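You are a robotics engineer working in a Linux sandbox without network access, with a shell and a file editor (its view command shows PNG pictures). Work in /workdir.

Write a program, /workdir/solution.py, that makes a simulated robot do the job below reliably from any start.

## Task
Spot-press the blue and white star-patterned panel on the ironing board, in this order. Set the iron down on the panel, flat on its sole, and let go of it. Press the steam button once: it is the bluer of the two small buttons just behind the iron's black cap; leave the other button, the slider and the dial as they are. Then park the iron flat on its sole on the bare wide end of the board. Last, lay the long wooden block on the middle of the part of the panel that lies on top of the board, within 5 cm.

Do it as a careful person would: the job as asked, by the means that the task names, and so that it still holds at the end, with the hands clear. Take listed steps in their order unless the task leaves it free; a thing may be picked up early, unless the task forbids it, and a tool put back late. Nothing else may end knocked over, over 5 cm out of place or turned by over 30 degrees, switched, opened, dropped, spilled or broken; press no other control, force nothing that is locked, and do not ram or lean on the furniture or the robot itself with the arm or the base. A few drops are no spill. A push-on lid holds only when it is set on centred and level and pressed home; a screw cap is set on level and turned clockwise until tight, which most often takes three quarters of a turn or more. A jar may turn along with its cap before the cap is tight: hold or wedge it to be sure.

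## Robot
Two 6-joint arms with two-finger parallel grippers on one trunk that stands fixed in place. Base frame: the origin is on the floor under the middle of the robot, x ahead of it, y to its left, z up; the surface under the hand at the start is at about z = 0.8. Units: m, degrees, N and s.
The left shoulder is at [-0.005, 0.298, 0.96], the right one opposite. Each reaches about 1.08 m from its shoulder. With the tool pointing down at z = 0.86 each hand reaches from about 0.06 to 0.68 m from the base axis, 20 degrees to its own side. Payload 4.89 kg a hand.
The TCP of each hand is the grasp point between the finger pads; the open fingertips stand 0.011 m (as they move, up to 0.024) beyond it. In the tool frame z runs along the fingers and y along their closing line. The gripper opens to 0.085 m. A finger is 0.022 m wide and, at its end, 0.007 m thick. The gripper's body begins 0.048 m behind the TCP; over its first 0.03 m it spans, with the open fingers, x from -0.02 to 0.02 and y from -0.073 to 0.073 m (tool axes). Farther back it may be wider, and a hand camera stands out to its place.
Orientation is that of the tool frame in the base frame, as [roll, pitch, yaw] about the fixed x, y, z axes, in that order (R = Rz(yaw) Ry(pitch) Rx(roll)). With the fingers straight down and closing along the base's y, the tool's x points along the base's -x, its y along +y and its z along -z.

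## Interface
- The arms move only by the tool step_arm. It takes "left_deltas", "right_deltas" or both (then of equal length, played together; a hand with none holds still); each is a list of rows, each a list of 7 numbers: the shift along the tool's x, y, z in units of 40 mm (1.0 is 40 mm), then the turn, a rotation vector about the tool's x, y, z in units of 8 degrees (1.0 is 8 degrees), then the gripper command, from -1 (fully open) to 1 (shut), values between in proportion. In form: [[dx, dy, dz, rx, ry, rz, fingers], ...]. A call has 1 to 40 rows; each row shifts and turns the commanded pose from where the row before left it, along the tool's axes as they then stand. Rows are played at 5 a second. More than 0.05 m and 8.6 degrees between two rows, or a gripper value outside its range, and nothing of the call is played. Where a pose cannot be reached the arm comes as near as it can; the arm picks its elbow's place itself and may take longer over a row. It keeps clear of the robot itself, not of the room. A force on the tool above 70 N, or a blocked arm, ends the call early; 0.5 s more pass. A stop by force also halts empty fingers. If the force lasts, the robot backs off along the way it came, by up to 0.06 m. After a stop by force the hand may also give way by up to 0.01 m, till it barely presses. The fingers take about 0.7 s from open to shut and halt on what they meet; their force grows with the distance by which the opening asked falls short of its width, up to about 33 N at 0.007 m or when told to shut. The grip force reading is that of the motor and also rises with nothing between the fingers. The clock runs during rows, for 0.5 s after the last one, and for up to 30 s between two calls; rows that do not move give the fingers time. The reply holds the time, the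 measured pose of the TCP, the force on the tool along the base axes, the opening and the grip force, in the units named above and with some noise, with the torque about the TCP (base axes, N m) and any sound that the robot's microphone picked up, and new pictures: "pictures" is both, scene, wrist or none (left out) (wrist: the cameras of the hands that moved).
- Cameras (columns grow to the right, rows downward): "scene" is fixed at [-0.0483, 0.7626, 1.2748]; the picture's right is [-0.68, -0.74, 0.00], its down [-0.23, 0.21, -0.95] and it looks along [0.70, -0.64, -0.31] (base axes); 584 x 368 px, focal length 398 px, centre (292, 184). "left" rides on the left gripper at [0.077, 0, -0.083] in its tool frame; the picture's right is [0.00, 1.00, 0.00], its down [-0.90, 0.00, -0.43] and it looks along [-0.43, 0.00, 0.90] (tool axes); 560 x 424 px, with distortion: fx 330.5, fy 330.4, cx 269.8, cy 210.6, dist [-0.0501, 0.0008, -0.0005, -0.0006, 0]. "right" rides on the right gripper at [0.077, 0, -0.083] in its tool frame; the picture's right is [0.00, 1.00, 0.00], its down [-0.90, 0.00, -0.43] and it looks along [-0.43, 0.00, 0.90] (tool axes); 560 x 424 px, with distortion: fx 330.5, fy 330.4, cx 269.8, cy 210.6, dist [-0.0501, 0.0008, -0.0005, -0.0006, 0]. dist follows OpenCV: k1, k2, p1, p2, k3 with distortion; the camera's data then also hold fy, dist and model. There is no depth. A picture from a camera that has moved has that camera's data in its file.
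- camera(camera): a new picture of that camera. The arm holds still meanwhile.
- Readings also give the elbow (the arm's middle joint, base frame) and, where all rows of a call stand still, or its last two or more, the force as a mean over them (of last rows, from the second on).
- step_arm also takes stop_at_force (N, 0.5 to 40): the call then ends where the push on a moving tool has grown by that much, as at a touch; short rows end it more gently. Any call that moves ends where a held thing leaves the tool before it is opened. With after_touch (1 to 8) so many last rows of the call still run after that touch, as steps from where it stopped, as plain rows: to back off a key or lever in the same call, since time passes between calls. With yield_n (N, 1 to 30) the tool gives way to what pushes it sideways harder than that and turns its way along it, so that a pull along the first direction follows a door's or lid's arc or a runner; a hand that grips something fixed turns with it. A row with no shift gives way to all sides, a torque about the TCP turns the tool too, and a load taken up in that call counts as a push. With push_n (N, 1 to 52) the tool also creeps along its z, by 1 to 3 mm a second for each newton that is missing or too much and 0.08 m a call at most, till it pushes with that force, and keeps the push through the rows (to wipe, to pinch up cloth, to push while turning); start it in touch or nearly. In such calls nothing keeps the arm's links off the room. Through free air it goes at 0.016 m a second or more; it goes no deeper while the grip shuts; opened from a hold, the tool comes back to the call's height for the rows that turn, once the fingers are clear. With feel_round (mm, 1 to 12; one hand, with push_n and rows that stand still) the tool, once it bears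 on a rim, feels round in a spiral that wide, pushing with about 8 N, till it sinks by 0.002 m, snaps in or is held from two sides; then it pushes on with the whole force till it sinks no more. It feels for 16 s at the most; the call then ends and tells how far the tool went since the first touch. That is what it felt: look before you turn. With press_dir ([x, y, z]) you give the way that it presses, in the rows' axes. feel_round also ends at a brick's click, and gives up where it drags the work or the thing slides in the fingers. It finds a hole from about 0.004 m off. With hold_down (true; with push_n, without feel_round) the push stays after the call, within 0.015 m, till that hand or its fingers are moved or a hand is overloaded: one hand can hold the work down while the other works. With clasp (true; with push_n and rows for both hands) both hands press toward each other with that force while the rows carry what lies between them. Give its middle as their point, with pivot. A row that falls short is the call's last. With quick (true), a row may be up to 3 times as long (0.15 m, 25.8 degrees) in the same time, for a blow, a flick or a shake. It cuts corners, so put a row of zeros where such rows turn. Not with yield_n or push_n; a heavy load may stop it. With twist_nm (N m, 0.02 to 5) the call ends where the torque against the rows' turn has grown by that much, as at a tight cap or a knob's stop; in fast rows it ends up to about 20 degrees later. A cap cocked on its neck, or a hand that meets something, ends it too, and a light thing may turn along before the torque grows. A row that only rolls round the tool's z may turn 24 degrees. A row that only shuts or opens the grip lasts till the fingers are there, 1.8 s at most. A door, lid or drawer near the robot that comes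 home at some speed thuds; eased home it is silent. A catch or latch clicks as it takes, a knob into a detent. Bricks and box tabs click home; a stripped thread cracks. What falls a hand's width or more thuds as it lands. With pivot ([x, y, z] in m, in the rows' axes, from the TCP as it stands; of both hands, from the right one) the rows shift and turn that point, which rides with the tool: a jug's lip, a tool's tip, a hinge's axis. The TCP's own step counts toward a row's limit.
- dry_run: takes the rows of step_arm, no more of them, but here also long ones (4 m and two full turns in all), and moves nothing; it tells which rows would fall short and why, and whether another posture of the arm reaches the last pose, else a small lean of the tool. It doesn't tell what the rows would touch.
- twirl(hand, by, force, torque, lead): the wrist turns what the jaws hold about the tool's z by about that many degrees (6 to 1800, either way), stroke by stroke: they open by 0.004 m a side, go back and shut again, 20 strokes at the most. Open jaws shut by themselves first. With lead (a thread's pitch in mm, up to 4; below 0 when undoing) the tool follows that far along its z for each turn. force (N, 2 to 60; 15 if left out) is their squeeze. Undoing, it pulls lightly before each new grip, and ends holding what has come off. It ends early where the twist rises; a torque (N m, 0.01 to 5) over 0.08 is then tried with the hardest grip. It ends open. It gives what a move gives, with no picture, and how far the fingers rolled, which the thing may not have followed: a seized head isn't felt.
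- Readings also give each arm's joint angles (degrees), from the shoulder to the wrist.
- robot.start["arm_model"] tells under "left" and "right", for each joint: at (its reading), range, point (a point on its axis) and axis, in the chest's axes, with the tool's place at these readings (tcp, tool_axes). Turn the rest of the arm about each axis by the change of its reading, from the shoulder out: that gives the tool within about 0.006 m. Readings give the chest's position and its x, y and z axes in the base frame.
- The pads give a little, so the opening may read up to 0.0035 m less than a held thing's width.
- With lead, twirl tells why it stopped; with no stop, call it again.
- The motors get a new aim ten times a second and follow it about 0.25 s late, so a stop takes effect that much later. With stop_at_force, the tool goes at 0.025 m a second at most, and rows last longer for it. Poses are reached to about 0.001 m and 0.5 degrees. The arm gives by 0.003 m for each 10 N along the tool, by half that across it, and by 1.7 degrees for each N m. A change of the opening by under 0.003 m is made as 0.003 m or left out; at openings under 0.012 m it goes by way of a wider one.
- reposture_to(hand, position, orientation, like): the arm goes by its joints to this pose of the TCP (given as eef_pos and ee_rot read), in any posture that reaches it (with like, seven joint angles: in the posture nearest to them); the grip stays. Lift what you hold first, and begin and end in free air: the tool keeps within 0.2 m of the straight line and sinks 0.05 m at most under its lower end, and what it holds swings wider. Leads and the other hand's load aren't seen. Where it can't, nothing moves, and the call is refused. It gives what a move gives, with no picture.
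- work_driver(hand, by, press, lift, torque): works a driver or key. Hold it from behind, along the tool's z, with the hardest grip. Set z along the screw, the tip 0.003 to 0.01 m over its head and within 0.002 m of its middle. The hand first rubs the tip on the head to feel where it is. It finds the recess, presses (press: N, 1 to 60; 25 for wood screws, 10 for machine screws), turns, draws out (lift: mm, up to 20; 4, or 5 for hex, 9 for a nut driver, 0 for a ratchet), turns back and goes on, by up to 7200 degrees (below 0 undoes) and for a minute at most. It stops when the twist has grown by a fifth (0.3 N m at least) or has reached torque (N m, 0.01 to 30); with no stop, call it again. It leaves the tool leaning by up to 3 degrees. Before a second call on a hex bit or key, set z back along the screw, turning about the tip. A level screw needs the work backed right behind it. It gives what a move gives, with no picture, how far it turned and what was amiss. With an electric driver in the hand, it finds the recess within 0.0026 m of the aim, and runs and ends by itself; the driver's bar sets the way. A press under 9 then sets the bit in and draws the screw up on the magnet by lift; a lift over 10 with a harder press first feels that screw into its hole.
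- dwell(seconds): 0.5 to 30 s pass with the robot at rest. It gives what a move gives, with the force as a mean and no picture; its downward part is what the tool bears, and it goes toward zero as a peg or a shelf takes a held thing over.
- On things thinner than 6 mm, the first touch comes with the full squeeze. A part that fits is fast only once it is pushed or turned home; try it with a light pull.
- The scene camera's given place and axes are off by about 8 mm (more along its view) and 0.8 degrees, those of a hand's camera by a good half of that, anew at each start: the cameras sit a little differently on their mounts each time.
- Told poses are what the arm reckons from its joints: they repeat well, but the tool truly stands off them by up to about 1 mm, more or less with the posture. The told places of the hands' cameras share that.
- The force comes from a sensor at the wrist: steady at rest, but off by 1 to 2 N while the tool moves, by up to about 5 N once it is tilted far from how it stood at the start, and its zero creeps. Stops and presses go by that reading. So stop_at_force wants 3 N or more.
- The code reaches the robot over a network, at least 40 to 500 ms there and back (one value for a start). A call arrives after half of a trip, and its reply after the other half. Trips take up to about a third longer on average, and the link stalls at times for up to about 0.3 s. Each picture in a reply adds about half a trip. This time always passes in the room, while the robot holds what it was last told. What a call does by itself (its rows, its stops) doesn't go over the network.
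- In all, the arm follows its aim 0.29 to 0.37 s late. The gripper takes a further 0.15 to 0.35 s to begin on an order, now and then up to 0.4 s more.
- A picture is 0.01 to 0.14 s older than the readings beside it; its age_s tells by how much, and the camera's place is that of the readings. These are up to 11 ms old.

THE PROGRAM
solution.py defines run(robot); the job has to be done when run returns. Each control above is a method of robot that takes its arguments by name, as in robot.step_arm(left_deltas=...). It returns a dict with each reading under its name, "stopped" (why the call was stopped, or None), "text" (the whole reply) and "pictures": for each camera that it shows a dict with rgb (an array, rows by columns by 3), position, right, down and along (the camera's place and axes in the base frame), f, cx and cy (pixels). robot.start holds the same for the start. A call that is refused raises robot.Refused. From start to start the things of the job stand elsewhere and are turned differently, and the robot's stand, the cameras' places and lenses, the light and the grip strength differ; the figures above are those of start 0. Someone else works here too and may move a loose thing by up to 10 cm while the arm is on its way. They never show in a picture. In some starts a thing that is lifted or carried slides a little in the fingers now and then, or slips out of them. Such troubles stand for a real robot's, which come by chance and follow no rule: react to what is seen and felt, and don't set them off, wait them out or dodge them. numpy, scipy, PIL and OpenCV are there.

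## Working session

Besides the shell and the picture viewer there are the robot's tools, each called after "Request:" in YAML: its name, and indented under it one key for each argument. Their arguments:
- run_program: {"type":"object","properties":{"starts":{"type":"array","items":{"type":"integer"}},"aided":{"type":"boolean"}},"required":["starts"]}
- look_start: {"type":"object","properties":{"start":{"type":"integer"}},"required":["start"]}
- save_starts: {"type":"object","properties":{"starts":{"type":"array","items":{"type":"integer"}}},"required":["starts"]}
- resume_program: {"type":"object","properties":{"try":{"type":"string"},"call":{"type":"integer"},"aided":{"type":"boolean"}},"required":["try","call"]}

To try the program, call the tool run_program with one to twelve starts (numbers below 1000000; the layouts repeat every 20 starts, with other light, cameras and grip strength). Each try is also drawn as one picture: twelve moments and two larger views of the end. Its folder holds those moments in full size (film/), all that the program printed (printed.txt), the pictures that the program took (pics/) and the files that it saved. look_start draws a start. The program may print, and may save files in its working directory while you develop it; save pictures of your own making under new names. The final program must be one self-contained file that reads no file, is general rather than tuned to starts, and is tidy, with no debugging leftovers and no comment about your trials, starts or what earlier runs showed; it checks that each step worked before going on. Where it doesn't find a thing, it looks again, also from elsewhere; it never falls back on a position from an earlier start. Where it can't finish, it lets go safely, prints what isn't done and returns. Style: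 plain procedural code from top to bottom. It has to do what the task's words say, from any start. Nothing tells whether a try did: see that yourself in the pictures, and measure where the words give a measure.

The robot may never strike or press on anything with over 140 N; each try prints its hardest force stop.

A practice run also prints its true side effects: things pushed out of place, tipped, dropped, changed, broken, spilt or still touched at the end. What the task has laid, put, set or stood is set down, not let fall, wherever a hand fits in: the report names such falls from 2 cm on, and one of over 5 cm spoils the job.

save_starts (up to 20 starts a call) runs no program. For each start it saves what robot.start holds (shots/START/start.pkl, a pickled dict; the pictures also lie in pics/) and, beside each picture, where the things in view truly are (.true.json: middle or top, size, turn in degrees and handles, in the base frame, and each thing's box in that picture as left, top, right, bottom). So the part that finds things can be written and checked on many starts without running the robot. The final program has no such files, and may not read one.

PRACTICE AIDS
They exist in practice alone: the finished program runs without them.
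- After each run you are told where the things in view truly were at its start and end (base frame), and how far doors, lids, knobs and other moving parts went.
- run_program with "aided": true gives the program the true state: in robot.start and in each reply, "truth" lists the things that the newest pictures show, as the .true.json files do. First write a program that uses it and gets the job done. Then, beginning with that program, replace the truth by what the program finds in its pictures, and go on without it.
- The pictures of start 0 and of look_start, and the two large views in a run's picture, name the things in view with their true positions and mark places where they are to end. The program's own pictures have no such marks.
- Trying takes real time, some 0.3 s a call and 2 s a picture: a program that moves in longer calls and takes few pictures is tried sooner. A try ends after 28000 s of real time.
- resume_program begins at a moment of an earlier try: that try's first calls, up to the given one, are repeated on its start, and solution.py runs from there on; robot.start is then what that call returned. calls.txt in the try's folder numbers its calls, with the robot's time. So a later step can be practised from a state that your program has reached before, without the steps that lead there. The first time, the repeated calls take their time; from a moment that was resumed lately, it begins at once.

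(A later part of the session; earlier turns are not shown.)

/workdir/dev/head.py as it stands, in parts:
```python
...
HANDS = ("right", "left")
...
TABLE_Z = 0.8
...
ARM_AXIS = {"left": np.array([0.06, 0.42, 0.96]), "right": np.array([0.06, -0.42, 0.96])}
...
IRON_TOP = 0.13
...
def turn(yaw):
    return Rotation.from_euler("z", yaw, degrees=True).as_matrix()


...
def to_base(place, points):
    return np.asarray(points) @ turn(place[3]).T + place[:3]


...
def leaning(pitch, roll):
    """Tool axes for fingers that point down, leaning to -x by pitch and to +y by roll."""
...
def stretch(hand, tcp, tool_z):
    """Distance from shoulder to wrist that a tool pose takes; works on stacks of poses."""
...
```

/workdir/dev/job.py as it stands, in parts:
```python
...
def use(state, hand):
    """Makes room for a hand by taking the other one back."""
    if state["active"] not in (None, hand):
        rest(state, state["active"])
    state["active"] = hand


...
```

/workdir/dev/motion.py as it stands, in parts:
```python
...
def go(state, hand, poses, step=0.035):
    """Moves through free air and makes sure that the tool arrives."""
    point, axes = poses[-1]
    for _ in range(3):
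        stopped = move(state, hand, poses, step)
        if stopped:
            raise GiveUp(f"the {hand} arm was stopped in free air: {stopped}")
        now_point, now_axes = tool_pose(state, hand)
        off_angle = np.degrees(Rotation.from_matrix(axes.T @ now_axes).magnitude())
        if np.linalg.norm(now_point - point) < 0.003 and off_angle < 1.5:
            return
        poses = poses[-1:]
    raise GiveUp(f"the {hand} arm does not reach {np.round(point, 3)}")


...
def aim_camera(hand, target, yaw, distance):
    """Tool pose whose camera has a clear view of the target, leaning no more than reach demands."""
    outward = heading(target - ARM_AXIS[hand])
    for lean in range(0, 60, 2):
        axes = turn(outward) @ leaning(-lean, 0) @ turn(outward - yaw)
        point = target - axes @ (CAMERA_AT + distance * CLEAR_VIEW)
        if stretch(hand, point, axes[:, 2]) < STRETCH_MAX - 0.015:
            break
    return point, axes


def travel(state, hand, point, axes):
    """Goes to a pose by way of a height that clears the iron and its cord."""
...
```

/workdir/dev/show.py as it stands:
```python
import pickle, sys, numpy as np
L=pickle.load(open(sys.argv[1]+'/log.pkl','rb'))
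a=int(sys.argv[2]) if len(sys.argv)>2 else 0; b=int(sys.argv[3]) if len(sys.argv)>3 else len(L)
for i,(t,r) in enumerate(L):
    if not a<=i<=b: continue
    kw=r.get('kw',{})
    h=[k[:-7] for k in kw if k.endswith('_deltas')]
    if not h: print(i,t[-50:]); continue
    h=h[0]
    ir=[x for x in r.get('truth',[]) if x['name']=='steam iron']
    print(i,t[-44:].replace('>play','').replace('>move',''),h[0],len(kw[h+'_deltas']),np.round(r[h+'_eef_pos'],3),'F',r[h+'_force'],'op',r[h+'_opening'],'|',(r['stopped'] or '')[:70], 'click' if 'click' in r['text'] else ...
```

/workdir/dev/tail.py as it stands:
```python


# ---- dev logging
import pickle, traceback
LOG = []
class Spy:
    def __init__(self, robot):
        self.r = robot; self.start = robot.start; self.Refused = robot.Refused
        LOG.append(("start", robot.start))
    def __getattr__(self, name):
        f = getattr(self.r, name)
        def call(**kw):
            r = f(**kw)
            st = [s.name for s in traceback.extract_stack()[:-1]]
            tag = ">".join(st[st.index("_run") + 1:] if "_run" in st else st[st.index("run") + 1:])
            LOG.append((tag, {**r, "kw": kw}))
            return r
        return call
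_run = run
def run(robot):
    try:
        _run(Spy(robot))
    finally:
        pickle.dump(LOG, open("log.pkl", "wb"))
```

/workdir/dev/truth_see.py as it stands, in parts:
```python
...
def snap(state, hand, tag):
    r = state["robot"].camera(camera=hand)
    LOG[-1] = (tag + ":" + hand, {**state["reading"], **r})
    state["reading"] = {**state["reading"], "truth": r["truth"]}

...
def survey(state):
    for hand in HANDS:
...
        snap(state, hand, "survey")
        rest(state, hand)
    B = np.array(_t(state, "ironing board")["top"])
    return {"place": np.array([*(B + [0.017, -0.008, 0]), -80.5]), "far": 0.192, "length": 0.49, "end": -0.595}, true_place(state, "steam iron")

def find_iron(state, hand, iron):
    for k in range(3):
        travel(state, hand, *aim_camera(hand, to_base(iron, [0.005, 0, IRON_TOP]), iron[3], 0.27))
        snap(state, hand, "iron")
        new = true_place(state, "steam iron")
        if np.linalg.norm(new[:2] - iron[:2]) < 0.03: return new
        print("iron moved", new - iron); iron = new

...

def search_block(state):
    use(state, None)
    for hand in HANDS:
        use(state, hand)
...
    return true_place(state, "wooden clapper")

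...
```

View /workdir/dev/m.png

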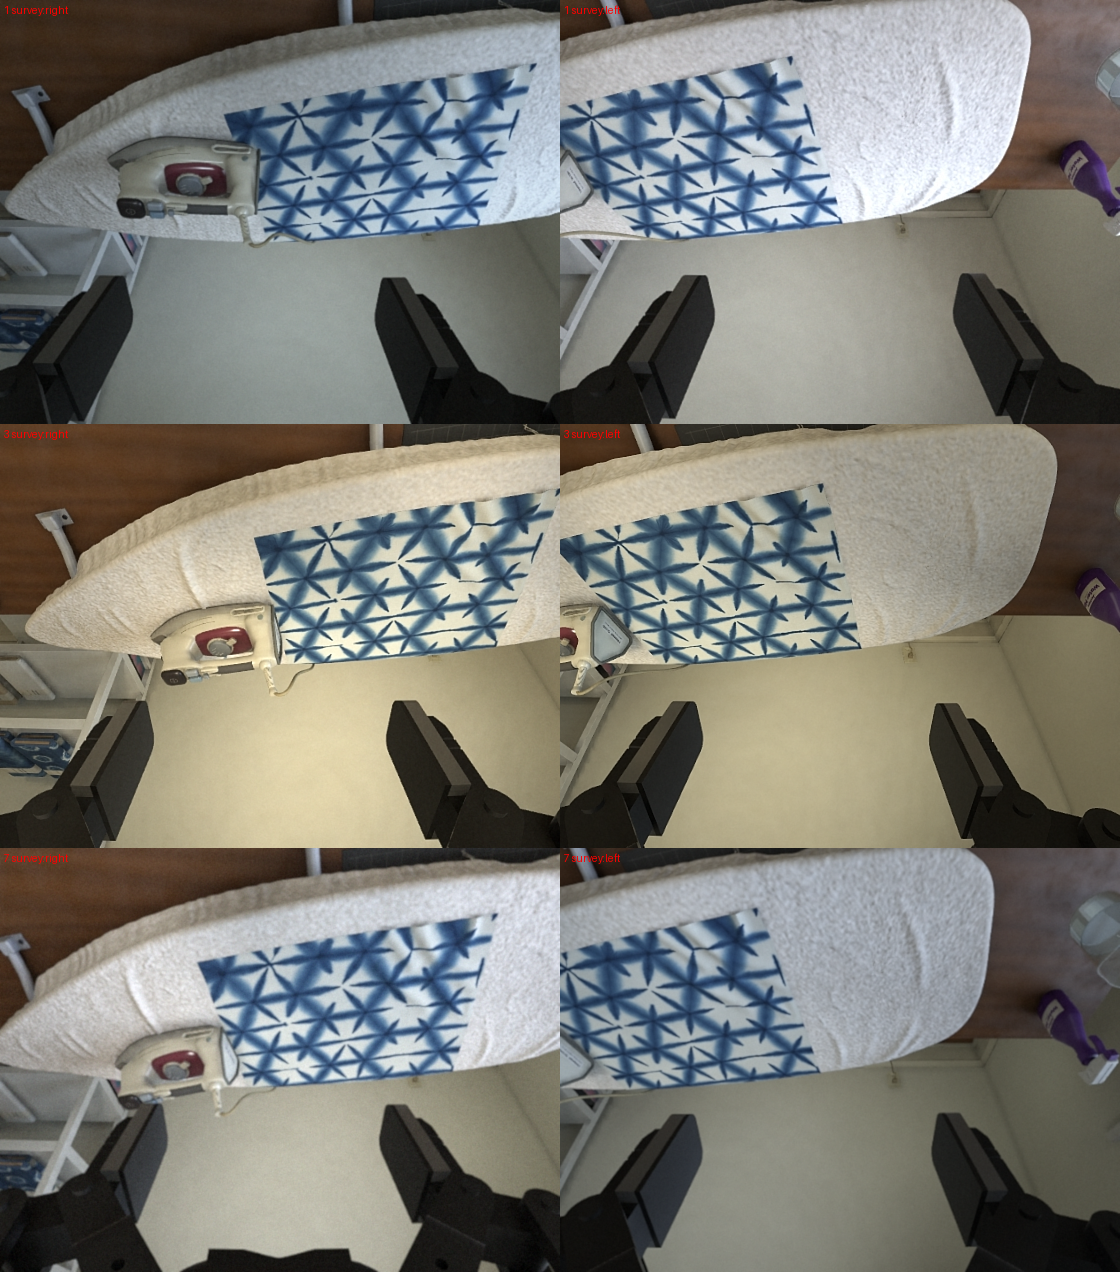

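View /workdir/dev/m2.png

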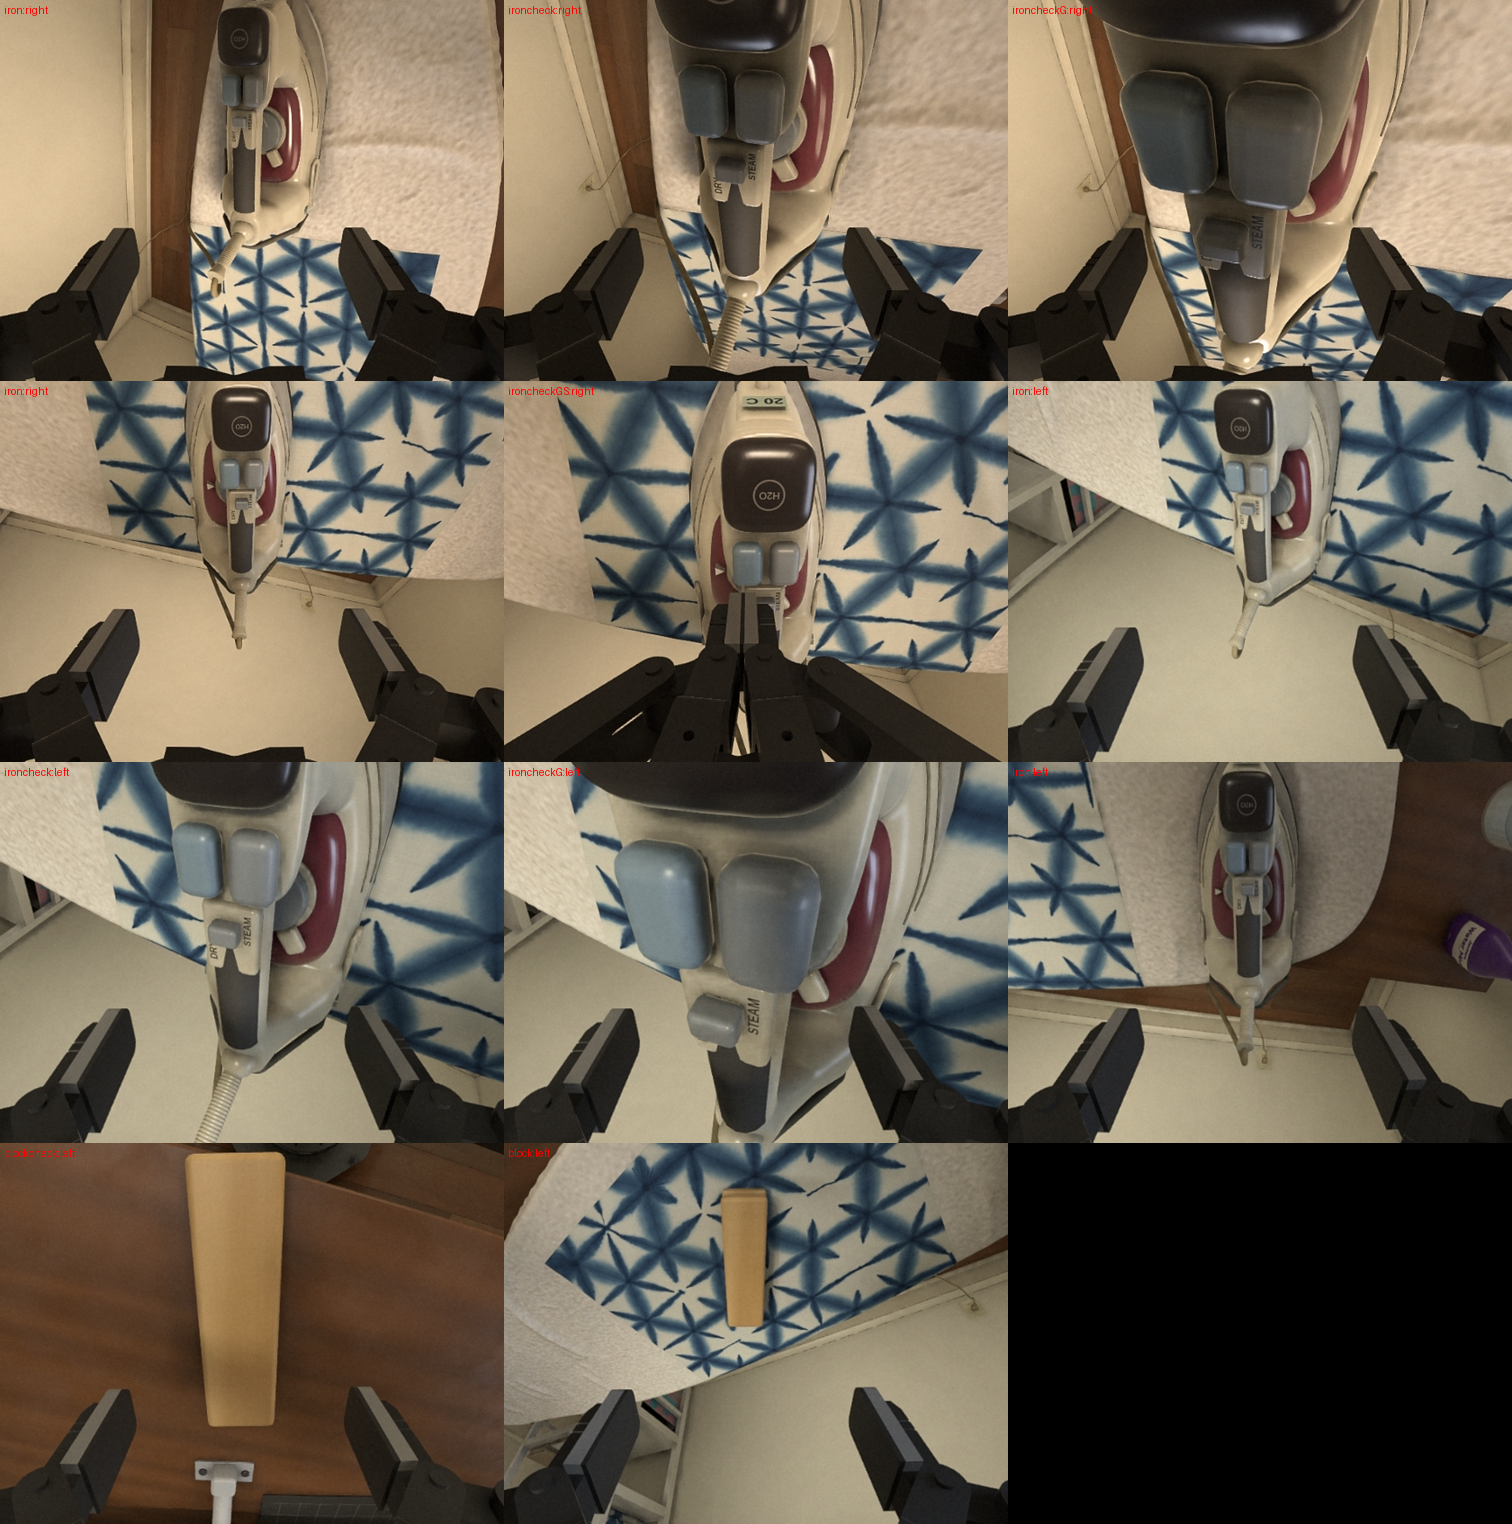

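```bash
cd /workdir/dev; python3 - <<'EOF'
import pickle, numpy as np
from scipy.spatial.transform import Rotation as R
for s in range(0,20,2):
    st=pickle.load(open(f'../shots/{s}/start.pkl','rb'))
    out=[]
    for h in ('right','left'):
        p=st['pictures'][h]; A=R.from_euler('xyz',st[h+'_ee_rot'],degrees=True).as_matrix()
        out.append((np.round(A.T@(np.array(p['position'])-st[h+'_eef_pos']),4).tolist(), np.round(A.T@p['along'],3).tolist(), p['f'],p['cx'],p['cy'],p['rgb'].shape[:2]))
    print(s,*out[0],'|',*out[1][2:5])
print({k:(v if k!='rgb' else 0) for k,v in p.items()})
L=pickle.load(open('../runs/007_start7/log.pkl','rb'))
print(L[2][1]['pictures']['right']['f'], [x for x in L[2][1]['truth'] if 'iron' in x['name'] and 'board' not in x['name'] or 'panel' in x['name']])
EOF
python3 - <<'EOF'
import re
s=open('/workdir/dev/truth_see.py').read()
s=s.replace("to_base(iron, [-0.005, 0, IRON_TOP]), iron[3], 0.26","to_base(iron, [0.005, 0, IRON_TOP]), iron[3], 0.27")
s=s.replace('''def search_block(state):
''','''def search_block(state):
    use(state, None)
    for hand in HANDS:
        use(state, hand)
        travel(state, hand, *aim_camera(hand, np.array([0.36, 0.4 * ARM_AXIS[hand][1], TABLE_Z]), 180, 0.60))
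        snap(state, hand, "search")
        go(state, hand, [(np.array([0.55, 0.5 * ARM_AXIS[hand][1], 1.35]), turn(180) @ leaning(24, 0))])
        snap(state, hand, "resurvey")
''')
s=s.replace("np.array([0.52, 0.55 * ARM_AXIS[hand][1], 1.35]), turn(180) @ leaning(22, 0)","np.array([0.55, 0.5 * ARM_AXIS[hand][1], 1.35]), turn(180) @ leaning(24, 0)")
open('/workdir/dev/truth_see.py','w').write(s)
s=open('/workdir/dev/job.py').read()
s=s.replace("if stopped or clicked:","if stopped:")
open('/workdir/dev/job.py','w').write(s)
s=open('/workdir/dev/motion.py').read()
s=s.replace(" @ turn(0) @ Rotation.from_euler(\"z\", outward - yaw, degrees=True).as_matrix()"," @ turn(outward - yaw)")
open('/workdir/dev/motion.py','w').write(s)
EOF
cat head.py motion.py truth_see.py job.py tail.py > ../solution.py; python3 -c "
import sys; sys.path.insert(0,'/workdir')
from solution import *
for x,z,l in ((0.52,1.35,22),(0.55,1.35,24),(0.58,1.35,24),(0.55,1.38,26)):
    print(x,z,l,stretch('left',np.array([x,0.21,z]),(turn(180)@leaning(l,0))[:,2]))
for h in HANDS:
    p,a=aim_camera(h, np.array([0.36, 0.4 * ARM_AXIS[h][1], TABLE_Z]), 180, 0.60); print(p,a[:,2],stretch(h,p,a[:,2]))
"
```

```text
0 [0.0775, -0.0005, -0.0833] [-0.43, 0.001, 0.903] 330.5 269.8 210.6 (424, 560) | 330.5 269.8 210.6
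2 [0.0763, -0.001, -0.0833] [-0.429, -0.001, 0.903] 330.5 269.8 210.6 (424, 560) | 330.5 269.8 210.6
4 [0.0765, 0.0004, -0.0835] [-0.428, 0.0, 0.904] 330.5 269.8 210.6 (424, 560) | 330.5 269.8 210.6
6 [0.0765, 0.0002, -0.0832] [-0.431, 0.001, 0.902] 330.5 269.8 210.6 (424, 560) | 330.5 269.8 210.6
8 [0.0777, 0.0002, -0.0833] [-0.431, -0.0, 0.902] 330.5 269.8 210.6 (424, 560) | 330.5 269.8 210.6
10 [0.0771, 0.0006, -0.0834] [-0.43, 0.0, 0.903] 330.5 269.8 210.6 (424, 560) | 330.5 269.8 210.6
12 [0.0764, -0.0, -0.0831] [-0.43, 0.001, 0.903] 330.5 269.8 210.6 (424, 560) | 330.5 269.8 210.6
14 [0.0769, 0.0007, -0.083] [-0.43, 0.0, 0.903] 330.5 269.8 210.6 (424, 560) | 330.5 269.8 210.6
16 [0.077, -0.0006, -0.0835] [-0.431, -0.0, 0.902] 330.5 269.8 210.6 (424, 560) | 330.5 269.8 210.6
18 [0.0769, -0.0007, -0.0831] [-0.432, -0.0, 0.902] 330.5 269.8 210.6 (424, 560) | 330.5 269.8 210.6
{'position': array([0.2909, 0.1226, 1.3592]), 'right': array([9.e-04, 1.e+00, 1.e-04]), 'down': array([ 9.021e-01, -9.000e-04,  4.316e-01]), 'along': array([ 4.316e-01, -3.000e-04, -9.021e-01]), 'f': 330.5, 'cx': 269.8, 'cy': 210.6, 'fy': 330.4, 'dist': array([-0.0501,  0.0008, -0.0005, -0.0006,  0.    ]), 'model': 'radial', 'age_s': 0.101, 'rgb': 0}
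330.5 [{'name': 'steam iron', 'centre': [0.943, -0.449, 0.993], 'size': [0.291, 0.123, 0.187], 'yaw': -75.0, 'tilt': 0, 'foot_top_z': [0.9, 1.087], 'handles': [[0.932, -0.408, 1.011]]}]
0.52 1.35 22 0.6555811844613849
0.55 1.35 24 0.6605096614703618
0.58 1.35 24 0.6749058265237579
0.55 1.38 26 0.6780336199426545
[ 0.293 -0.168  1.299] [ 0.  0. -1.] 0.6198419257716181
[0.293 0.168 1.299] [ 0.  0. -1.] 0.6198419257716181
```

```bash
cd /workdir/dev; python3 -c "
import sys; sys.path.insert(0,'/workdir')
from solution import *
for x,z,l in ((0.52,1.45,16),(0.52,1.48,15),(0.54,1.45,17),(0.50,1.45,18)):
    print(x,z,l,stretch('left',np.array([x,0.21,z]),(turn(180)@leaning(l,0))[:,2]))
"
python3 - <<'EOF'
s=open('/workdir/dev/truth_see.py').read()
s=s.replace("np.array([0.55, 0.5 * ARM_AXIS[hand][1], 1.35]), turn(180) @ leaning(24, 0)","np.array([0.52, 0.5 * ARM_AXIS[hand][1], 1.45]), turn(180) @ leaning(17, 0)")
s=s.replace('''    r = state["robot"].camera(camera=hand)
''','''    r = state["robot"].step_arm(**{hand + "_deltas": [[0.0] * 6 + [state["grip"][hand]]]}, pictures="wrist")
    if hand not in r.get("pictures", {}):
        print("no wrist picture"); state["reading"] = r
        r = state["robot"].camera(camera=hand)
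''')
s=s.replace('''state["reading"] = {**state["reading"], "truth": r["truth"]}''','''state["reading"] = {**state["reading"], **r}''')
open('/workdir/dev/truth_see.py','w').write(s)
EOF
cat head.py motion.py truth_see.py job.py tail.py > ../solution.py
```

```text
0.52 1.45 16 0.7693821022390415
0.52 1.48 15 0.8005084147038659
0.54 1.45 17 0.773457561868048
0.5 1.45 18 0.753870621447555
```

Request:
run_program:
  starts: [22,24,25,26,28,30,31,32,33,34,36,37]
  aided: true

```text
start 22: the program ran to its end; ended at 183 s after 74 calls; force stops 0; side effects: none; picture: runs/008_start22/film.png
truly, at the start (base frame, m): steam iron middle [0.898, -0.324, 0.994], turned -80.0 degrees; ironing board top [0.835, 0.03, 0.9], turned -80.0 degrees; steam burst button middle [0.912, -0.344, 1.026], slid to -0.0 (shut 0.0, open 0.005); ironing board wide end top [0.75, 0.44, 0.9], turned -80.0 degrees; wooden clapper middle [0.294, -0.218, 0.822], turned -103.0 degrees
truly, at the end (base frame, m): steam iron middle [0.79, 0.435, 0.993], turned -170.0 degrees; ironing board top [0.835, 0.03, 0.9], turned -80.0 degrees; wooden clapper middle [0.851, 0.023, 0.923], turned -27.0 degrees; iron filler cap middle [0.728, 0.425, 1.027], turned -170.0 degrees
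truly, parts that move: steam burst button slides from 0 (shut) to 5 (open) mm: -0 at the start, -0 to 4.6 on the way, -0 at the end; steam slider slides from 0 (shut) to 12 (open) mm: 12 at the start, 12 to 12 on the way, 12 at the end; spray button slides from 0 (shut) to 5 (open) mm: -0 at the start, -0 to -0 on the way, -0 at the end; heat dial turns from 0 (shut) to 120 (open) degrees: 0 at the start, 0 to 0 on the way, 0 at the end; water mist bottle trigger turns from 0 (shut) to 20 (open) degrees: -0 at the start, -0 to -0 on the way, -0 at the end

start 24: the program crashed; ended at 195 s after 81 calls; force stops 0; side effects: none; picture: runs/008_start24/film.png
truly, at the start (base frame, m): steam iron middle [0.845, -0.408, 0.993], turned -90.0 degrees; ironing board top [0.785, -0.02, 0.9], turned -80.0 degrees; steam burst button middle [0.855, -0.43, 1.026], slid to -0.0 (shut 0.0, open 0.005); ironing board wide end top [0.7, 0.39, 0.9], turned -80.0 degrees; wooden clapper middle [0.394, -0.285, 0.822], turned -11.0 degrees
truly, at the end (base frame, m): steam iron middle [0.74, 0.387, 0.993], turned -170.0 degrees; ironing board top [0.785, -0.02, 0.9], turned -80.0 degrees; steam burst button middle [0.72, 0.374, 1.026], slid to -0.0 (shut 0.0, open 0.005); wooden clapper middle [0.411, -0.275, 0.822], turned -12.0 degrees
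truly, parts that move: steam burst button slides from 0 (shut) to 5 (open) mm: -0 at the start, -0 to 4.3 on the way, -0 at the end; steam slider slides from 0 (shut) to 12 (open) mm: 12 at the start, 12 to 12 on the way, 12 at the end; spray button slides from 0 (shut) to 5 (open) mm: -0 at the start, -0 to -0 on the way, -0 at the end; heat dial turns from 0 (shut) to 120 (open) degrees: 0 at the start, 0 to 0 on the way, 0 at the end; water mist bottle trigger turns from 0 (shut) to 20 (open) degrees: -0 at the start, -0 to -0 on the way, -0 at the end
Traceback (most recent call last):
  File "solution.py", line 530, in run
    _run(Spy(robot))
    ~~~~^^^^^^^^^^^^
  File "solution.py", line 507, in run
    lay_block(state, board["place"][:3])
    ~~~~~~~~~^^^^^^^^^^^^^^^^^^^^^^^^^^^
  File "solution.py", line 467, in lay_block
    travel(state, hand, block[:3] + grip - 0.12 * axes[:, 2], axes)
    ~~~~~~^^^^^^^^^^^^^^^^^^^^^^^^^^^^^^^^^^^^^^^^^^^^^^^^^^^^^^^^^
  File "solution.py", line 194, in travel
    go(state, hand, poses + [(point, axes)])
    ~~^^^^^^^^^^^^^^^^^^^^^^^^^^^^^^^^^^^^^^
  File "solution.py", line 154, in go
    raise GiveUp(f"the {hand} arm does not reach {np.round(point, 3)}")
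<run_path>.GiveUp: the left arm does not reach [ 0.411 -0.275  0.946]

start 25: the program ran to its end; ended at 189 s after 88 calls; force stops 1, the hardest at 70 N; side effects: none; picture: runs/008_start25/film.png
truly, at the start (base frame, m): steam iron middle [0.833, -0.328, 0.994], turned -87.0 degrees; ironing board top [0.785, 0.03, 0.9], turned -80.0 degrees; steam burst button middle [0.844, -0.35, 1.026], slid to -0.0 (shut 0.0, open 0.005); ironing board wide end top [0.7, 0.44, 0.9], turned -80.0 degrees; wooden clapper middle [0.377, -0.2, 0.822], turned -148.0 degrees; spray button middle [0.824, -0.351, 1.026], slid to -0.0 (shut 0.0, open 0.005); steam slider middle [0.833, -0.324, 1.031], slid to 0.012 (shut 0.0, open 0.012); iron filler cap middle [0.836, -0.391, 1.027], turned -87.0 degrees; heat dial middle [0.83, -0.3, 0.965], turned to 0.0 degrees (shut 0.0, open 120.0)
truly, at the end (base frame, m): steam iron middle [0.74, 0.437, 0.993], turned -171.0 degrees; ironing board top [0.785, 0.03, 0.9], turned -80.0 degrees; steam burst button middle [0.719, 0.424, 1.026], slid to -0.0 (shut 0.0, open 0.005); wooden clapper middle [0.801, 0.022, 0.923], turned -28.0 degrees; iron filler cap middle [0.677, 0.427, 1.027], turned -171.0 degrees; spray button middle [0.716, 0.443, 1.026], slid to -0.0 (shut 0.0, open 0.005); heat dial middle [0.767, 0.444, 0.965], turned to 0.0 degrees (shut 0.0, open 120.0)
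truly, parts that move: steam burst button slides from 0 (shut) to 5 (open) mm: -0 at the start, -0 to 4.3 on the way, -0 at the end; spray button slides from 0 (shut) to 5 (open) mm: -0 at the start, -0 to -0 on the way, -0 at the end; steam slider slides from 0 (shut) to 12 (open) mm: 12 at the start, 12 to 12 on the way, 12 at the end; heat dial turns from 0 (shut) to 120 (open) degrees: 0 at the start, 0 to 0 on the way, 0 at the end

start 26: the program ran to its end; ended at 183 s after 74 calls; force stops 1, the hardest at 70 N; side effects: none; picture: runs/008_start26/film.png
truly, at the start (base frame, m): steam iron middle [0.845, -0.408, 0.993], turned -90.0 degrees; ironing board top [0.785, -0.02, 0.9], turned -81.0 degrees; steam burst button middle [0.855, -0.43, 1.026], slid to -0.0 (shut 0.0, open 0.005); ironing board wide end top [0.7, 0.39, 0.9], turned -81.0 degrees; wooden clapper middle [0.387, 0.201, 0.822], turned -93.0 degrees
truly, at the end (base frame, m): steam iron middle [0.742, 0.387, 0.993], turned -170.0 degrees; ironing board top [0.785, -0.02, 0.9], turned -81.0 degrees; steam burst button middle [0.722, 0.374, 1.026], slid to -0.0 (shut 0.0, open 0.005); wooden clapper middle [0.802, -0.028, 0.923], turned -152.0 degrees; iron filler cap middle [0.68, 0.377, 1.027], turned -170.0 degrees; spray button middle [0.719, 0.393, 1.026], slid to -0.0 (shut 0.0, open 0.005); steam slider middle [0.746, 0.388, 1.03], slid to 0.012 (shut 0.0, open 0.012); heat dial middle [0.769, 0.394, 0.965], turned to 0.0 degrees (shut 0.0, open 120.0)
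truly, parts that move: steam burst button slides from 0 (shut) to 5 (open) mm: -0 at the start, -0 to 0.7 on the way, -0 at the end; steam slider slides from 0 (shut) to 12 (open) mm: 12 at the start, 12 to 12 on the way, 12 at the end; spray button slides from 0 (shut) to 5 (open) mm: -0 at the start, -0 to -0 on the way, -0 at the end; heat dial turns from 0 (shut) to 120 (open) degrees: 0 at the start, 0 to 0 on the way, 0 at the end; water mist bottle trigger turns from 0 (shut) to 20 (open) degrees: -0 at the start, -0 to -0 on the way, -0 at the end

start 28: the program ran to its end; ended at 184 s after 74 calls; force stops 0; side effects: none; picture: runs/008_start28/film.png
truly, at the start (base frame, m): steam iron middle [0.95, -0.439, 0.993], turned -79.0 degrees; ironing board top [0.835, -0.07, 0.9], turned -81.0 degrees; steam burst button middle [0.964, -0.459, 1.026], slid to -0.0 (shut 0.0, open 0.005); ironing board wide end top [0.75, 0.34, 0.9], turned -81.0 degrees; wooden clapper middle [0.319, -0.236, 0.822], turned -176.0 degrees
truly, at the end (base frame, m): steam iron middle [0.792, 0.337, 0.993], turned -171.0 degrees; ironing board top [0.835, -0.07, 0.9], turned -81.0 degrees; steam burst button middle [0.771, 0.323, 1.026], slid to -0.0 (shut 0.0, open 0.005); wooden clapper middle [0.852, -0.078, 0.923], turned 148.0 degrees; iron filler cap middle [0.729, 0.326, 1.027], turned -171.0 degrees; spray button middle [0.768, 0.343, 1.026], slid to -0.0 (shut 0.0, open 0.005); steam slider middle [0.795, 0.337, 1.03], slid to 0.012 (shut 0.0, open 0.012)
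truly, parts that move: steam burst button slides from 0 (shut) to 5 (open) mm: -0 at the start, -0 to 3.7 on the way, -0 at the end; steam slider slides from 0 (shut) to 12 (open) mm: 12 at the start, 12 to 12 on the way, 12 at the end; spray button slides from 0 (shut) to 5 (open) mm: -0 at the start, -0 to -0 on the way, -0 at the end; heat dial turns from 0 (shut) to 120 (open) degrees: 0 at the start, 0 to 0 on the way, 0 at the end

start 30: the program ran to its end; ended at 167 s after 75 calls; force stops 0; side effects: none; picture: runs/008_start30/film.png
truly, at the start (base frame, m): steam iron middle [0.895, -0.358, 0.993], turned -90.0 degrees; ironing board top [0.835, 0.03, 0.9], turned -81.0 degrees; steam burst button middle [0.905, -0.38, 1.026], slid to -0.0 (shut 0.0, open 0.005); ironing board wide end top [0.75, 0.44, 0.9], turned -81.0 degrees; wooden clapper middle [0.273, -0.182, 0.822], turned 90.0 degrees
truly, at the end (base frame, m): steam iron middle [0.791, 0.438, 0.993], turned -171.0 degrees; ironing board top [0.835, 0.03, 0.9], turned -81.0 degrees; steam burst button middle [0.77, 0.425, 1.026], slid to -0.0 (shut 0.0, open 0.005); wooden clapper middle [0.852, 0.022, 0.923], turned 153.0 degrees; iron filler cap middle [0.728, 0.428, 1.027], turned -171.0 degrees; spray button middle [0.767, 0.444, 1.026], slid to -0.0 (shut 0.0, open 0.005)
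truly, parts that move: steam burst button slides from 0 (shut) to 5 (open) mm: -0 at the start, -0 to 4.4 on the way, -0 at the end; steam slider slides from 0 (shut) to 12 (open) mm: 12 at the start, 12 to 12 on the way, 12 at the end; spray button slides from 0 (shut) to 5 (open) mm: -0 at the start, -0 to -0 on the way, -0 at the end; heat dial turns from 0 (shut) to 120 (open) degrees: 0 at the start, 0 to 0 on the way, 0 at the end

start 31: the program ran to its end; ended at 178 s after 75 calls; force stops 1, the hardest at 70 N; side effects: none; picture: runs/008_start31/film.png
truly, at the start (base frame, m): steam iron middle [0.845, -0.408, 0.993], turned -90.0 degrees; ironing board top [0.785, -0.02, 0.9], turned -80.0 degrees; steam burst button middle [0.855, -0.43, 1.026], slid to -0.0 (shut 0.0, open 0.005); ironing board wide end top [0.7, 0.39, 0.9], turned -80.0 degrees; wooden clapper middle [0.325, -0.181, 0.822], turned -60.0 degrees; steam slider middle [0.845, -0.404, 1.03], slid to 0.012 (shut 0.0, open 0.012); spray button middle [0.835, -0.43, 1.026], slid to -0.0 (shut 0.0, open 0.005)
truly, at the end (base frame, m): steam iron middle [0.74, 0.387, 0.993], turned -171.0 degrees; ironing board top [0.785, -0.02, 0.9], turned -80.0 degrees; steam burst button middle [0.72, 0.373, 1.026], slid to -0.0 (shut 0.0, open 0.005); wooden clapper middle [0.802, -0.029, 0.923], turned -31.0 degrees; iron filler cap middle [0.678, 0.376, 1.027], turned -171.0 degrees; spray button middle [0.717, 0.393, 1.026], slid to -0.0 (shut 0.0, open 0.005); steam slider middle [0.744, 0.387, 1.03], slid to 0.012 (shut 0.0, open 0.012); heat dial middle [0.767, 0.393, 0.965], turned to 0.0 degrees (shut 0.0, open 120.0)
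truly, parts that move: steam burst button slides from 0 (shut) to 5 (open) mm: -0 at the start, -0 to 4.6 on the way, -0 at the end; steam slider slides from 0 (shut) to 12 (open) mm: 12 at the start, 12 to 12 on the way, 12 at the end; spray button slides from 0 (shut) to 5 (open) mm: -0 at the start, -0 to -0 on the way, -0 at the end; heat dial turns from 0 (shut) to 120 (open) degrees: 0 at the start, 0 to 0 on the way, 0 at the end

start 32: the program ran to its end; ended at 208 s after 86 calls; force stops 0; side effects: none; picture: runs/008_start32/film.png
truly, at the start (base frame, m): steam iron middle [0.929, -0.488, 0.993], turned -82.0 degrees; ironing board top [0.785, -0.02, 0.9], turned -80.0 degrees; steam burst button middle [0.942, -0.509, 1.026], slid to -0.0 (shut 0.0, open 0.005); ironing board wide end top [0.7, 0.39, 0.9], turned -80.0 degrees; wooden clapper middle [0.377, -0.156, 0.822], turned 98.0 degrees
truly, at the end (base frame, m): steam iron middle [0.739, 0.388, 0.993], turned -171.0 degrees; ironing board top [0.785, -0.02, 0.9], turned -80.0 degrees; steam burst button middle [0.719, 0.374, 1.026], slid to -0.0 (shut 0.0, open 0.005); wooden clapper middle [0.802, -0.03, 0.923], turned 148.0 degrees; iron filler cap middle [0.676, 0.378, 1.027], turned -171.0 degrees; spray button middle [0.715, 0.394, 1.026], slid to -0.0 (shut 0.0, open 0.005); steam slider middle [0.743, 0.388, 1.03], slid to 0.012 (shut 0.0, open 0.012); heat dial middle [0.766, 0.394, 0.965], turned to 0.0 degrees (shut 0.0, open 120.0)
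truly, parts that move: steam burst button slides from 0 (shut) to 5 (open) mm: -0 at the start, -0 to 4.2 on the way, -0 at the end; steam slider slides from 0 (shut) to 12 (open) mm: 12 at the start, 12 to 12 on the way, 12 at the end; spray button slides from 0 (shut) to 5 (open) mm: -0 at the start, -0 to -0 on the way, -0 at the end; heat dial turns from 0 (shut) to 120 (open) degrees: 0 at the start, 0 to 0 on the way, 0 at the end

start 33: the program ran to its end; ended at 173 s after 76 calls; force stops 0; side effects: none; picture: runs/008_start33/film.png
truly, at the start (base frame, m): steam iron middle [0.817, -0.48, 0.993], turned -96.0 degrees; ironing board top [0.785, -0.02, 0.9], turned -80.0 degrees; steam burst button middle [0.825, -0.503, 1.026], slid to -0.0 (shut 0.0, open 0.005); ironing board wide end top [0.7, 0.39, 0.9], turned -80.0 degrees; wooden clapper middle [0.247, 0.14, 0.822], turned -70.0 degrees; cutting mat middle [0.622, 0.156, 0.801], turned -80.0 degrees; steam slider middle [0.818, -0.476, 1.03], slid to 0.012 (shut 0.0, open 0.012); spray button middle [0.805, -0.501, 1.026], slid to -0.0 (shut 0.0, open 0.005)
truly, at the end (base frame, m): steam iron middle [0.742, 0.389, 0.993], turned -171.0 degrees; ironing board top [0.785, -0.02, 0.9], turned -80.0 degrees; steam burst button middle [0.721, 0.376, 1.026], slid to -0.0 (shut 0.0, open 0.005); wooden clapper middle [0.802, -0.028, 0.923], turned -152.0 degrees; iron filler cap middle [0.679, 0.379, 1.027], turned -171.0 degrees; spray button middle [0.718, 0.396, 1.026], slid to -0.0 (shut 0.0, open 0.005); steam slider middle [0.746, 0.39, 1.03], slid to 0.012 (shut 0.0, open 0.012); heat dial middle [0.769, 0.395, 0.965], turned to 0.0 degrees (shut 0.0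, open 120.0)
truly, parts that move: steam burst button slides from 0 (shut) to 5 (open) mm: -0 at the start, -0 to 4.4 on the way, -0 at the end; steam slider slides from 0 (shut) to 12 (open) mm: 12 at the start, 12 to 12 on the way, 12 at the end; spray button slides from 0 (shut) to 5 (open) mm: -0 at the start, -0 to -0 on the way, -0 at the end; heat dial turns from 0 (shut) to 120 (open) degrees: 0 at the start, 0 to 0 on the way, 0 at the end

start 34: the program ran to its end; ended at 188 s after 74 calls; force stops 1, the hardest at 70 N; side effects: none; picture: runs/008_start34/film.png
truly, at the start (base frame, m): steam iron middle [0.891, -0.463, 0.993], turned -86.0 degrees; ironing board top [0.785, -0.07, 0.9], turned -80.0 degrees; steam burst button middle [0.902, -0.484, 1.026], slid to -0.0 (shut 0.0, open 0.005); ironing board wide end top [0.7, 0.34, 0.9], turned -80.0 degrees; wooden clapper middle [0.341, -0.176, 0.822], turned 46.0 degrees; spray button middle [0.882, -0.486, 1.026], slid to -0.0 (shut 0.0, open 0.005); steam slider middle [0.89, -0.459, 1.03], slid to 0.012 (shut 0.0, open 0.012); iron filler cap middle [0.895, -0.526, 1.027], turned -86.0 degrees; heat dial middle [0.887, -0.435, 0.965], turned to 0.0 degrees (shut 0.0, open 120.0)
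truly, at the end (base frame, m): steam iron middle [0.74, 0.336, 0.993], turned -170.0 degrees; ironing board top [0.785, -0.07, 0.9], turned -80.0 degrees; steam burst button middle [0.72, 0.323, 1.026], slid to -0.0 (shut 0.0, open 0.005); wooden clapper middle [0.803, -0.08, 0.923], turned 146.0 degrees; iron filler cap middle [0.678, 0.325, 1.027], turned -170.0 degrees; spray button middle [0.717, 0.342, 1.026], slid to -0.0 (shut 0.0, open 0.005); steam slider middle [0.744, 0.337, 1.03], slid to 0.012 (shut 0.0, open 0.012); heat dial middle [0.767, 0.342, 0.965], turned to 0.0 degrees (shut 0.0, open 120.0)
truly, parts that move: steam burst button slides from 0 (shut) to 5 (open) mm: -0 at the start, -0 to 3.6 on the way, -0 at the end; spray button slides from 0 (shut) to 5 (open) mm: -0 at the start, -0 to -0 on the way, -0 at the end; steam slider slides from 0 (shut) to 12 (open) mm: 12 at the start, 12 to 12 on the way, 12 at the end; heat dial turns from 0 (shut) to 120 (open) degrees: 0 at the start, 0 to 0 on the way, 0 at the end

start 36: the program ran to its end; ended at 182 s after 77 calls; force stops 1, the hardest at 70 N; side effects: none; picture: runs/008_start36/film.png
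truly, at the start (base frame, m): steam iron middle [0.951, -0.549, 0.993], turned -88.0 degrees; ironing board top [0.835, -0.02, 0.9], turned -81.0 degrees; steam burst button middle [0.961, -0.571, 1.026], slid to -0.0 (shut 0.0, open 0.005); ironing board wide end top [0.75, 0.39, 0.9], turned -81.0 degrees; wooden clapper middle [0.328, 0.044, 0.822], turned -113.0 degrees
truly, at the end (base frame, m): steam iron middle [0.794, 0.387, 0.993], turned -171.0 degrees; ironing board top [0.835, -0.02, 0.9], turned -81.0 degrees; steam burst button middle [0.774, 0.374, 1.026], slid to -0.0 (shut 0.0, open 0.005); wooden clapper middle [0.852, -0.026, 0.923], turned -155.0 degrees; iron filler cap middle [0.732, 0.377, 1.027], turned -171.0 degrees; spray button middle [0.77, 0.393, 1.026], slid to -0.0 (shut 0.0, open 0.005); steam slider middle [0.798, 0.388, 1.03], slid to 0.012 (shut 0.0, open 0.012)
truly, parts that move: steam burst button slides from 0 (shut) to 5 (open) mm: -0 at the start, -0 to 4.5 on the way, -0 at the end; steam slider slides from 0 (shut) to 12 (open) mm: 12 at the start, 12 to 12 on the way, 12 at the end; spray button slides from 0 (shut) to 5 (open) mm: -0 at the start, -0 to -0 on the way, -0 at the end; heat dial turns from 0 (shut) to 120 (open) degrees: 0 at the start, 0 to 0 on the way, 0 at the end

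start 37: the program ran to its end; ended at 177 s after 75 calls; force stops 1, the hardest at 70 N; side effects: none; picture: runs/008_start37/film.png
truly, at the start (base frame, m): steam iron middle [0.804, -0.406, 0.993], turned -89.0 degrees; ironing board top [0.785, 0.03, 0.9], turned -81.0 degrees; steam burst button middle [0.814, -0.428, 1.026], slid to -0.0 (shut 0.0, open 0.005); ironing board wide end top [0.7, 0.44, 0.9], turned -81.0 degrees; wooden clapper middle [0.333, 0.159, 0.822], turned 147.0 degrees
truly, at the end (base frame, m): steam iron middle [0.743, 0.439, 0.993], turned -171.0 degrees; ironing board top [0.785, 0.03, 0.9], turned -81.0 degrees; steam burst button middle [0.722, 0.426, 1.026], slid to -0.0 (shut 0.0, open 0.005); wooden clapper middle [0.802, 0.022, 0.923], turned 30.0 degrees; iron filler cap middle [0.68, 0.429, 1.027], turned -171.0 degrees; spray button middle [0.719, 0.445, 1.026], slid to -0.0 (shut 0.0, open 0.005); steam slider middle [0.746, 0.44, 1.03], slid to 0.012 (shut 0.0, open 0.012); heat dial middle [0.769, 0.446, 0.965], turned to 0.0 degrees (shut 0.0, open 120.0)
truly, parts that move: steam burst button slides from 0 (shut) to 5 (open) mm: -0 at the start, -0 to 4.3 on the way, -0 at the end; spray button slides from 0 (shut) to 5 (open) mm: -0 at the start, -0 to -0 on the way, -0 at the end; steam slider slides from 0 (shut) to 12 (open) mm: 12 at the start, 12 to 12 on the way, 12 at the end; heat dial turns from 0 (shut) to 120 (open) degrees: 0 at the start, 0 to 0 on the way, 0 at the end; water mist bottle trigger turns from 0 (shut) to 20 (open) degrees: -0 at the start, -0 to -0 on the way, -0 at the end
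```

```bash
cd /workdir/dev; python3 - <<'EOF'
import pickle, numpy as np
for s in (22,24,25,26,28,30,31,32,33,34,36,37):
    L=pickle.load(open(f'../runs/008_start{s}/log.pkl','rb'))
    for i,(t,r) in enumerate(L):
        st=r.get('stopped') or ''
        if (t.startswith('run>press_steam>move') and 'stop_at_force' in r['kw']) or (st and 'changed by as much' not in st):
            h=[k[:-7] for k in r['kw'] if k.endswith('_deltas')][0]
            print(s,i,t[4:28],np.round(r[h+'_eef_pos'],4),r[h+'_force'],'click' if 'click' in r['text'] else '-',st[11:14],st[28:75])
EOF
cat ../runs/008_start*/printed.txt | grep -v "^ \|Trace" | head
```

```text
22 28 press_steam>move>play [ 0.856  -0.0718  1.0526] [1.4, -0.7, 7.5] click  
22 29 press_steam>move>play [ 0.8556 -0.072   1.0541] [-2.1, -0.5, 6.6] - row d): the force on the tool changed by as much as
24 28 press_steam>move>play [ 0.7993 -0.0722  1.0519] [0.1, -0.1, 6.7] click  
24 29 press_steam>move>play [ 0.7996 -0.0722  1.0533] [0.1, 0.3, 5.1] - row d): the force on the tool changed by as much as
25 15 bring_iron>move>play [ 0.8399 -0.2729  1.0508] [0.1, -1.1, 0.7] - row ): the held thing left the tool; the commanded 
25 42 press_steam>move>play [ 0.8076 -0.0712  1.0511] [1.4, -0.3, 7.5] click  
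25 43 press_steam>move>play [ 0.8073 -0.071   1.0533] [-1.8, -1.1, 5.1] - row d): the force on the tool passed its limit at 7
26 28 press_steam>move>play [ 0.7989 -0.0723  1.0553] [-0.4, -0.7, 3.1] click row d): the force on the tool passed its limit at 7
28 28 press_steam>move>play [ 0.8446 -0.073   1.0533] [0.2, -0.8, 6.6] click  
28 29 press_steam>move>play [ 0.8445 -0.073   1.0546] [0.0, -0.3, 4.6] - row d): the force on the tool changed by as much as
30 28 press_steam>move>play [ 0.8581 -0.0706  1.0525] [1.4, 0.4, 6.9] click  
30 29 press_steam>move>play [ 0.857  -0.0718  1.0542] [-1.5, -0.4, 4.9] - row d): the force on the tool changed by as much as
31 28 press_steam>move>play [ 0.7992 -0.0706  1.0516] [-2.9, -2.1, 6.8] click  
31 29 press_steam>move>play [ 0.7992 -0.0709  1.0536] [-1.0, -0.4, 4.3] - row ): the force on the tool passed its limit at 70
32 29 press_steam>move>play [ 0.7978 -0.0706  1.0515] [0.5, -0.4, 6.3] click  
32 30 press_steam>move>play [ 0.798  -0.0703  1.0535] [1.2, 0.5, 5.3] - row d): the force on the tool changed by as much as
33 28 press_steam>move>play [ 0.7988 -0.0715  1.0509] [0.3, -0.2, 6.8] click  
33 29 press_steam>move>play [ 0.7985 -0.0713  1.0523] [0.5, 0.1, 5.2] - row d): the force on the tool changed by as much as
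34 28 press_steam>move>play [ 0.7921 -0.0733  1.0511] [-1.1, -0.4, 6.5] click  
34 29 press_steam>move>play [ 0.7923 -0.0734  1.0518] [-2.6, -1.7, 4.6] - row d): the force on the tool passed its limit at 7
36 30 press_steam>move>play [ 0.8487 -0.0713  1.0529] [-0.4, -0.6, 7.4] click  
36 31 press_steam>move>play [ 0.8482 -0.0715  1.0548] [1.1, -0.2, 4.7] - row d): the force on the tool passed its limit at 7
37 28 press_steam>move>play [ 0.8072 -0.0722  1.0516] [-1.6, -0.9, 6.7] click  
37 29 press_steam>move>play [ 0.8067 -0.0724  1.0536] [-3.0, -0.3, 4.5] - row d): the force on the tool passed its limit at 7
<run_path>.GiveUp: the left arm does not reach [ 0.411 -0.275  0.946]
```

```bash
cd /workdir/dev; python3 show.py ../runs/008_start24 61 90 | cut -c1-170; python3 - <<'EOF'
import pickle,re
L=pickle.load(open('../runs/008_start24/log.pkl','rb'))
print(L[-1][1]['text'][-420:])
for s in (22,24,25,26,28,30,31,32,33,34,36,37):
    L=pickle.load(open(f'../runs/008_start{s}/log.pkl','rb'))
    print(s,[(i,m) for i,(t,r) in enumerate(L) for m in re.findall('heard.*',r.get('text',''))], [(i,t[4:30]) for i,(t,r) in enumerate(L) if t.startswith('blockcheck')])
EOF
```

```text
61 run>lay_block>travel>go l 8 [ 0.387 -0.261  0.93 ] F [-0.1, 0.9, -0.5] op 0.0853 |   
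62 run>lay_block>travel>go l 1 [ 0.394 -0.284  0.946] F [0.4, 0.9, -0.5] op 0.0853 |   
63 blockcheck:left
64 run>lay_block>go l 4 [ 0.394 -0.286  0.876] F [-0.2, 0.7, -0.8] op 0.0853 |   
65 run>lay_block l 10 [ 0.394 -0.285  0.826] F [0.0, 1.1, -0.6] op 0.0853 |   
66 run>lay_block>set_grip l 1 [ 0.394 -0.285  0.826] F [-0.9, 1.7, -0.5] op 0.0561 |   
67 run>lay_block>set_grip l 2 [ 0.394 -0.285  0.826] F [-0.7, 1.3, -0.6] op 0.0561 |   
68 run>lay_block l 26 [ 0.411 -0.274  0.961] F [0.1, 0.6, -3.8] op 0.0561 |   
69 run>lay_block>set_down l 30 [ 0.411 -0.274  0.901] F [-0.3, 0.8, -3.6] op 0.0561 |   
70 run>lay_block>set_down l 31 [ 0.411 -0.275  0.842] F [-0.2, 1.0, -3.3] op 0.0561 |   
71 run>lay_block>set_down l 30 [ 0.411 -0.275  0.826] F [-0.8, 0.7, -2.2] op 0.0561 | stopped in row 12 (left hand): the force on the tool changed by as muc  
72 run>lay_block>set_down l 30 [ 0.411 -0.275  0.826] F [-0.4, 1.4, 1.5] op 0.0561 | stopped in row 4 (left hand): the force on the tool changed by as much  
73 run>lay_block>let_go>set_grip l 1 [ 0.411 -0.275  0.826] F [0.1, 0.9, -0.5] op 0.0853 |   
74 run>lay_block>let_go>set_grip l 2 [ 0.411 -0.275  0.826] F [0.2, 1.0, -0.1] op 0.0853 |   
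75 run>lay_block>let_go l 4 [ 0.411 -0.275  0.876] F [0.0, 0.5, -0.1] op 0.0853 |   
76 run>lay_block>find_block>travel>go l 17 [ 0.411 -0.275  0.97 ] F [-0.2, 0.9, -0.6] op 0.0853 |   
77 run>lay_block>find_block>travel>go l 9 [ 0.384 -0.223  1.264] F [-0.4, 0.6, -0.9] op 0.0853 |   
78 block:left
79 run>lay_block>travel>go l 15 [ 0.402 -0.26   1.203] F [-8.8, 5.9, 4.9] op 0.0853 |   
80 run>lay_block>travel>go l 8 [ 0.404 -0.266  1.057] F [0.4, 0.7, -0.2] op 0.0853 |   
81 run>lay_block>travel>go l 4 [ 0.404 -0.266  1.057] F [0.4, 0.5, 0.3] op 0.0853 |   
]
right_ee_rot: [-179.8, 0.1, 179.9]
right_force: [-0.5, 0.4, -0.1]
right_ft_torque: [-0.03, -0.08, 0.01]
right_opening: 0.0853
right_finger_force: 0.0
right_joint angles: [-7.2, -11.5, 0.0, 82.7, 71.3, 90.1, -7.0]
right_elbow: [-0.024, -0.4019, 1.3761]
left joints allow a turn about the tool's z of: [210.0, -140.0]
chest position: [-0.0002, 0.0, 0.9601]
chest axes: [[1.0, 0.0, 0.0], [0.0, 1.0, 0.0], [0.0, 0.0, 1.0]]
22 [(28, 'heard: click')] [(61, 'kcheck:left')]
24 [(28, 'heard: click')] [(63, 'kcheck:left')]
25 [(42, 'heard: click')] [(75, 'kcheck:left')]
26 [(28, 'heard: click')] [(61, 'kcheck:right')]
28 [(28, 'heard: click')] [(61, 'kcheck:left')]
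30 [(28, 'heard: click')] [(62, 'kcheck:left')]
31 [(28, 'heard: click')] [(62, 'kcheck:left')]
32 [(29, 'heard: click')] [(63, 'kcheck:right'), (73, 'kcheck:left')]
33 [(28, 'heard: click')] [(63, 'kcheck:right')]
34 [(28, 'heard: click')] [(61, 'kcheck:left')]
36 [(30, 'heard: click')] [(64, 'kcheck:right')]
37 [(28, 'heard: click')] [(62, 'kcheck:right')]
```

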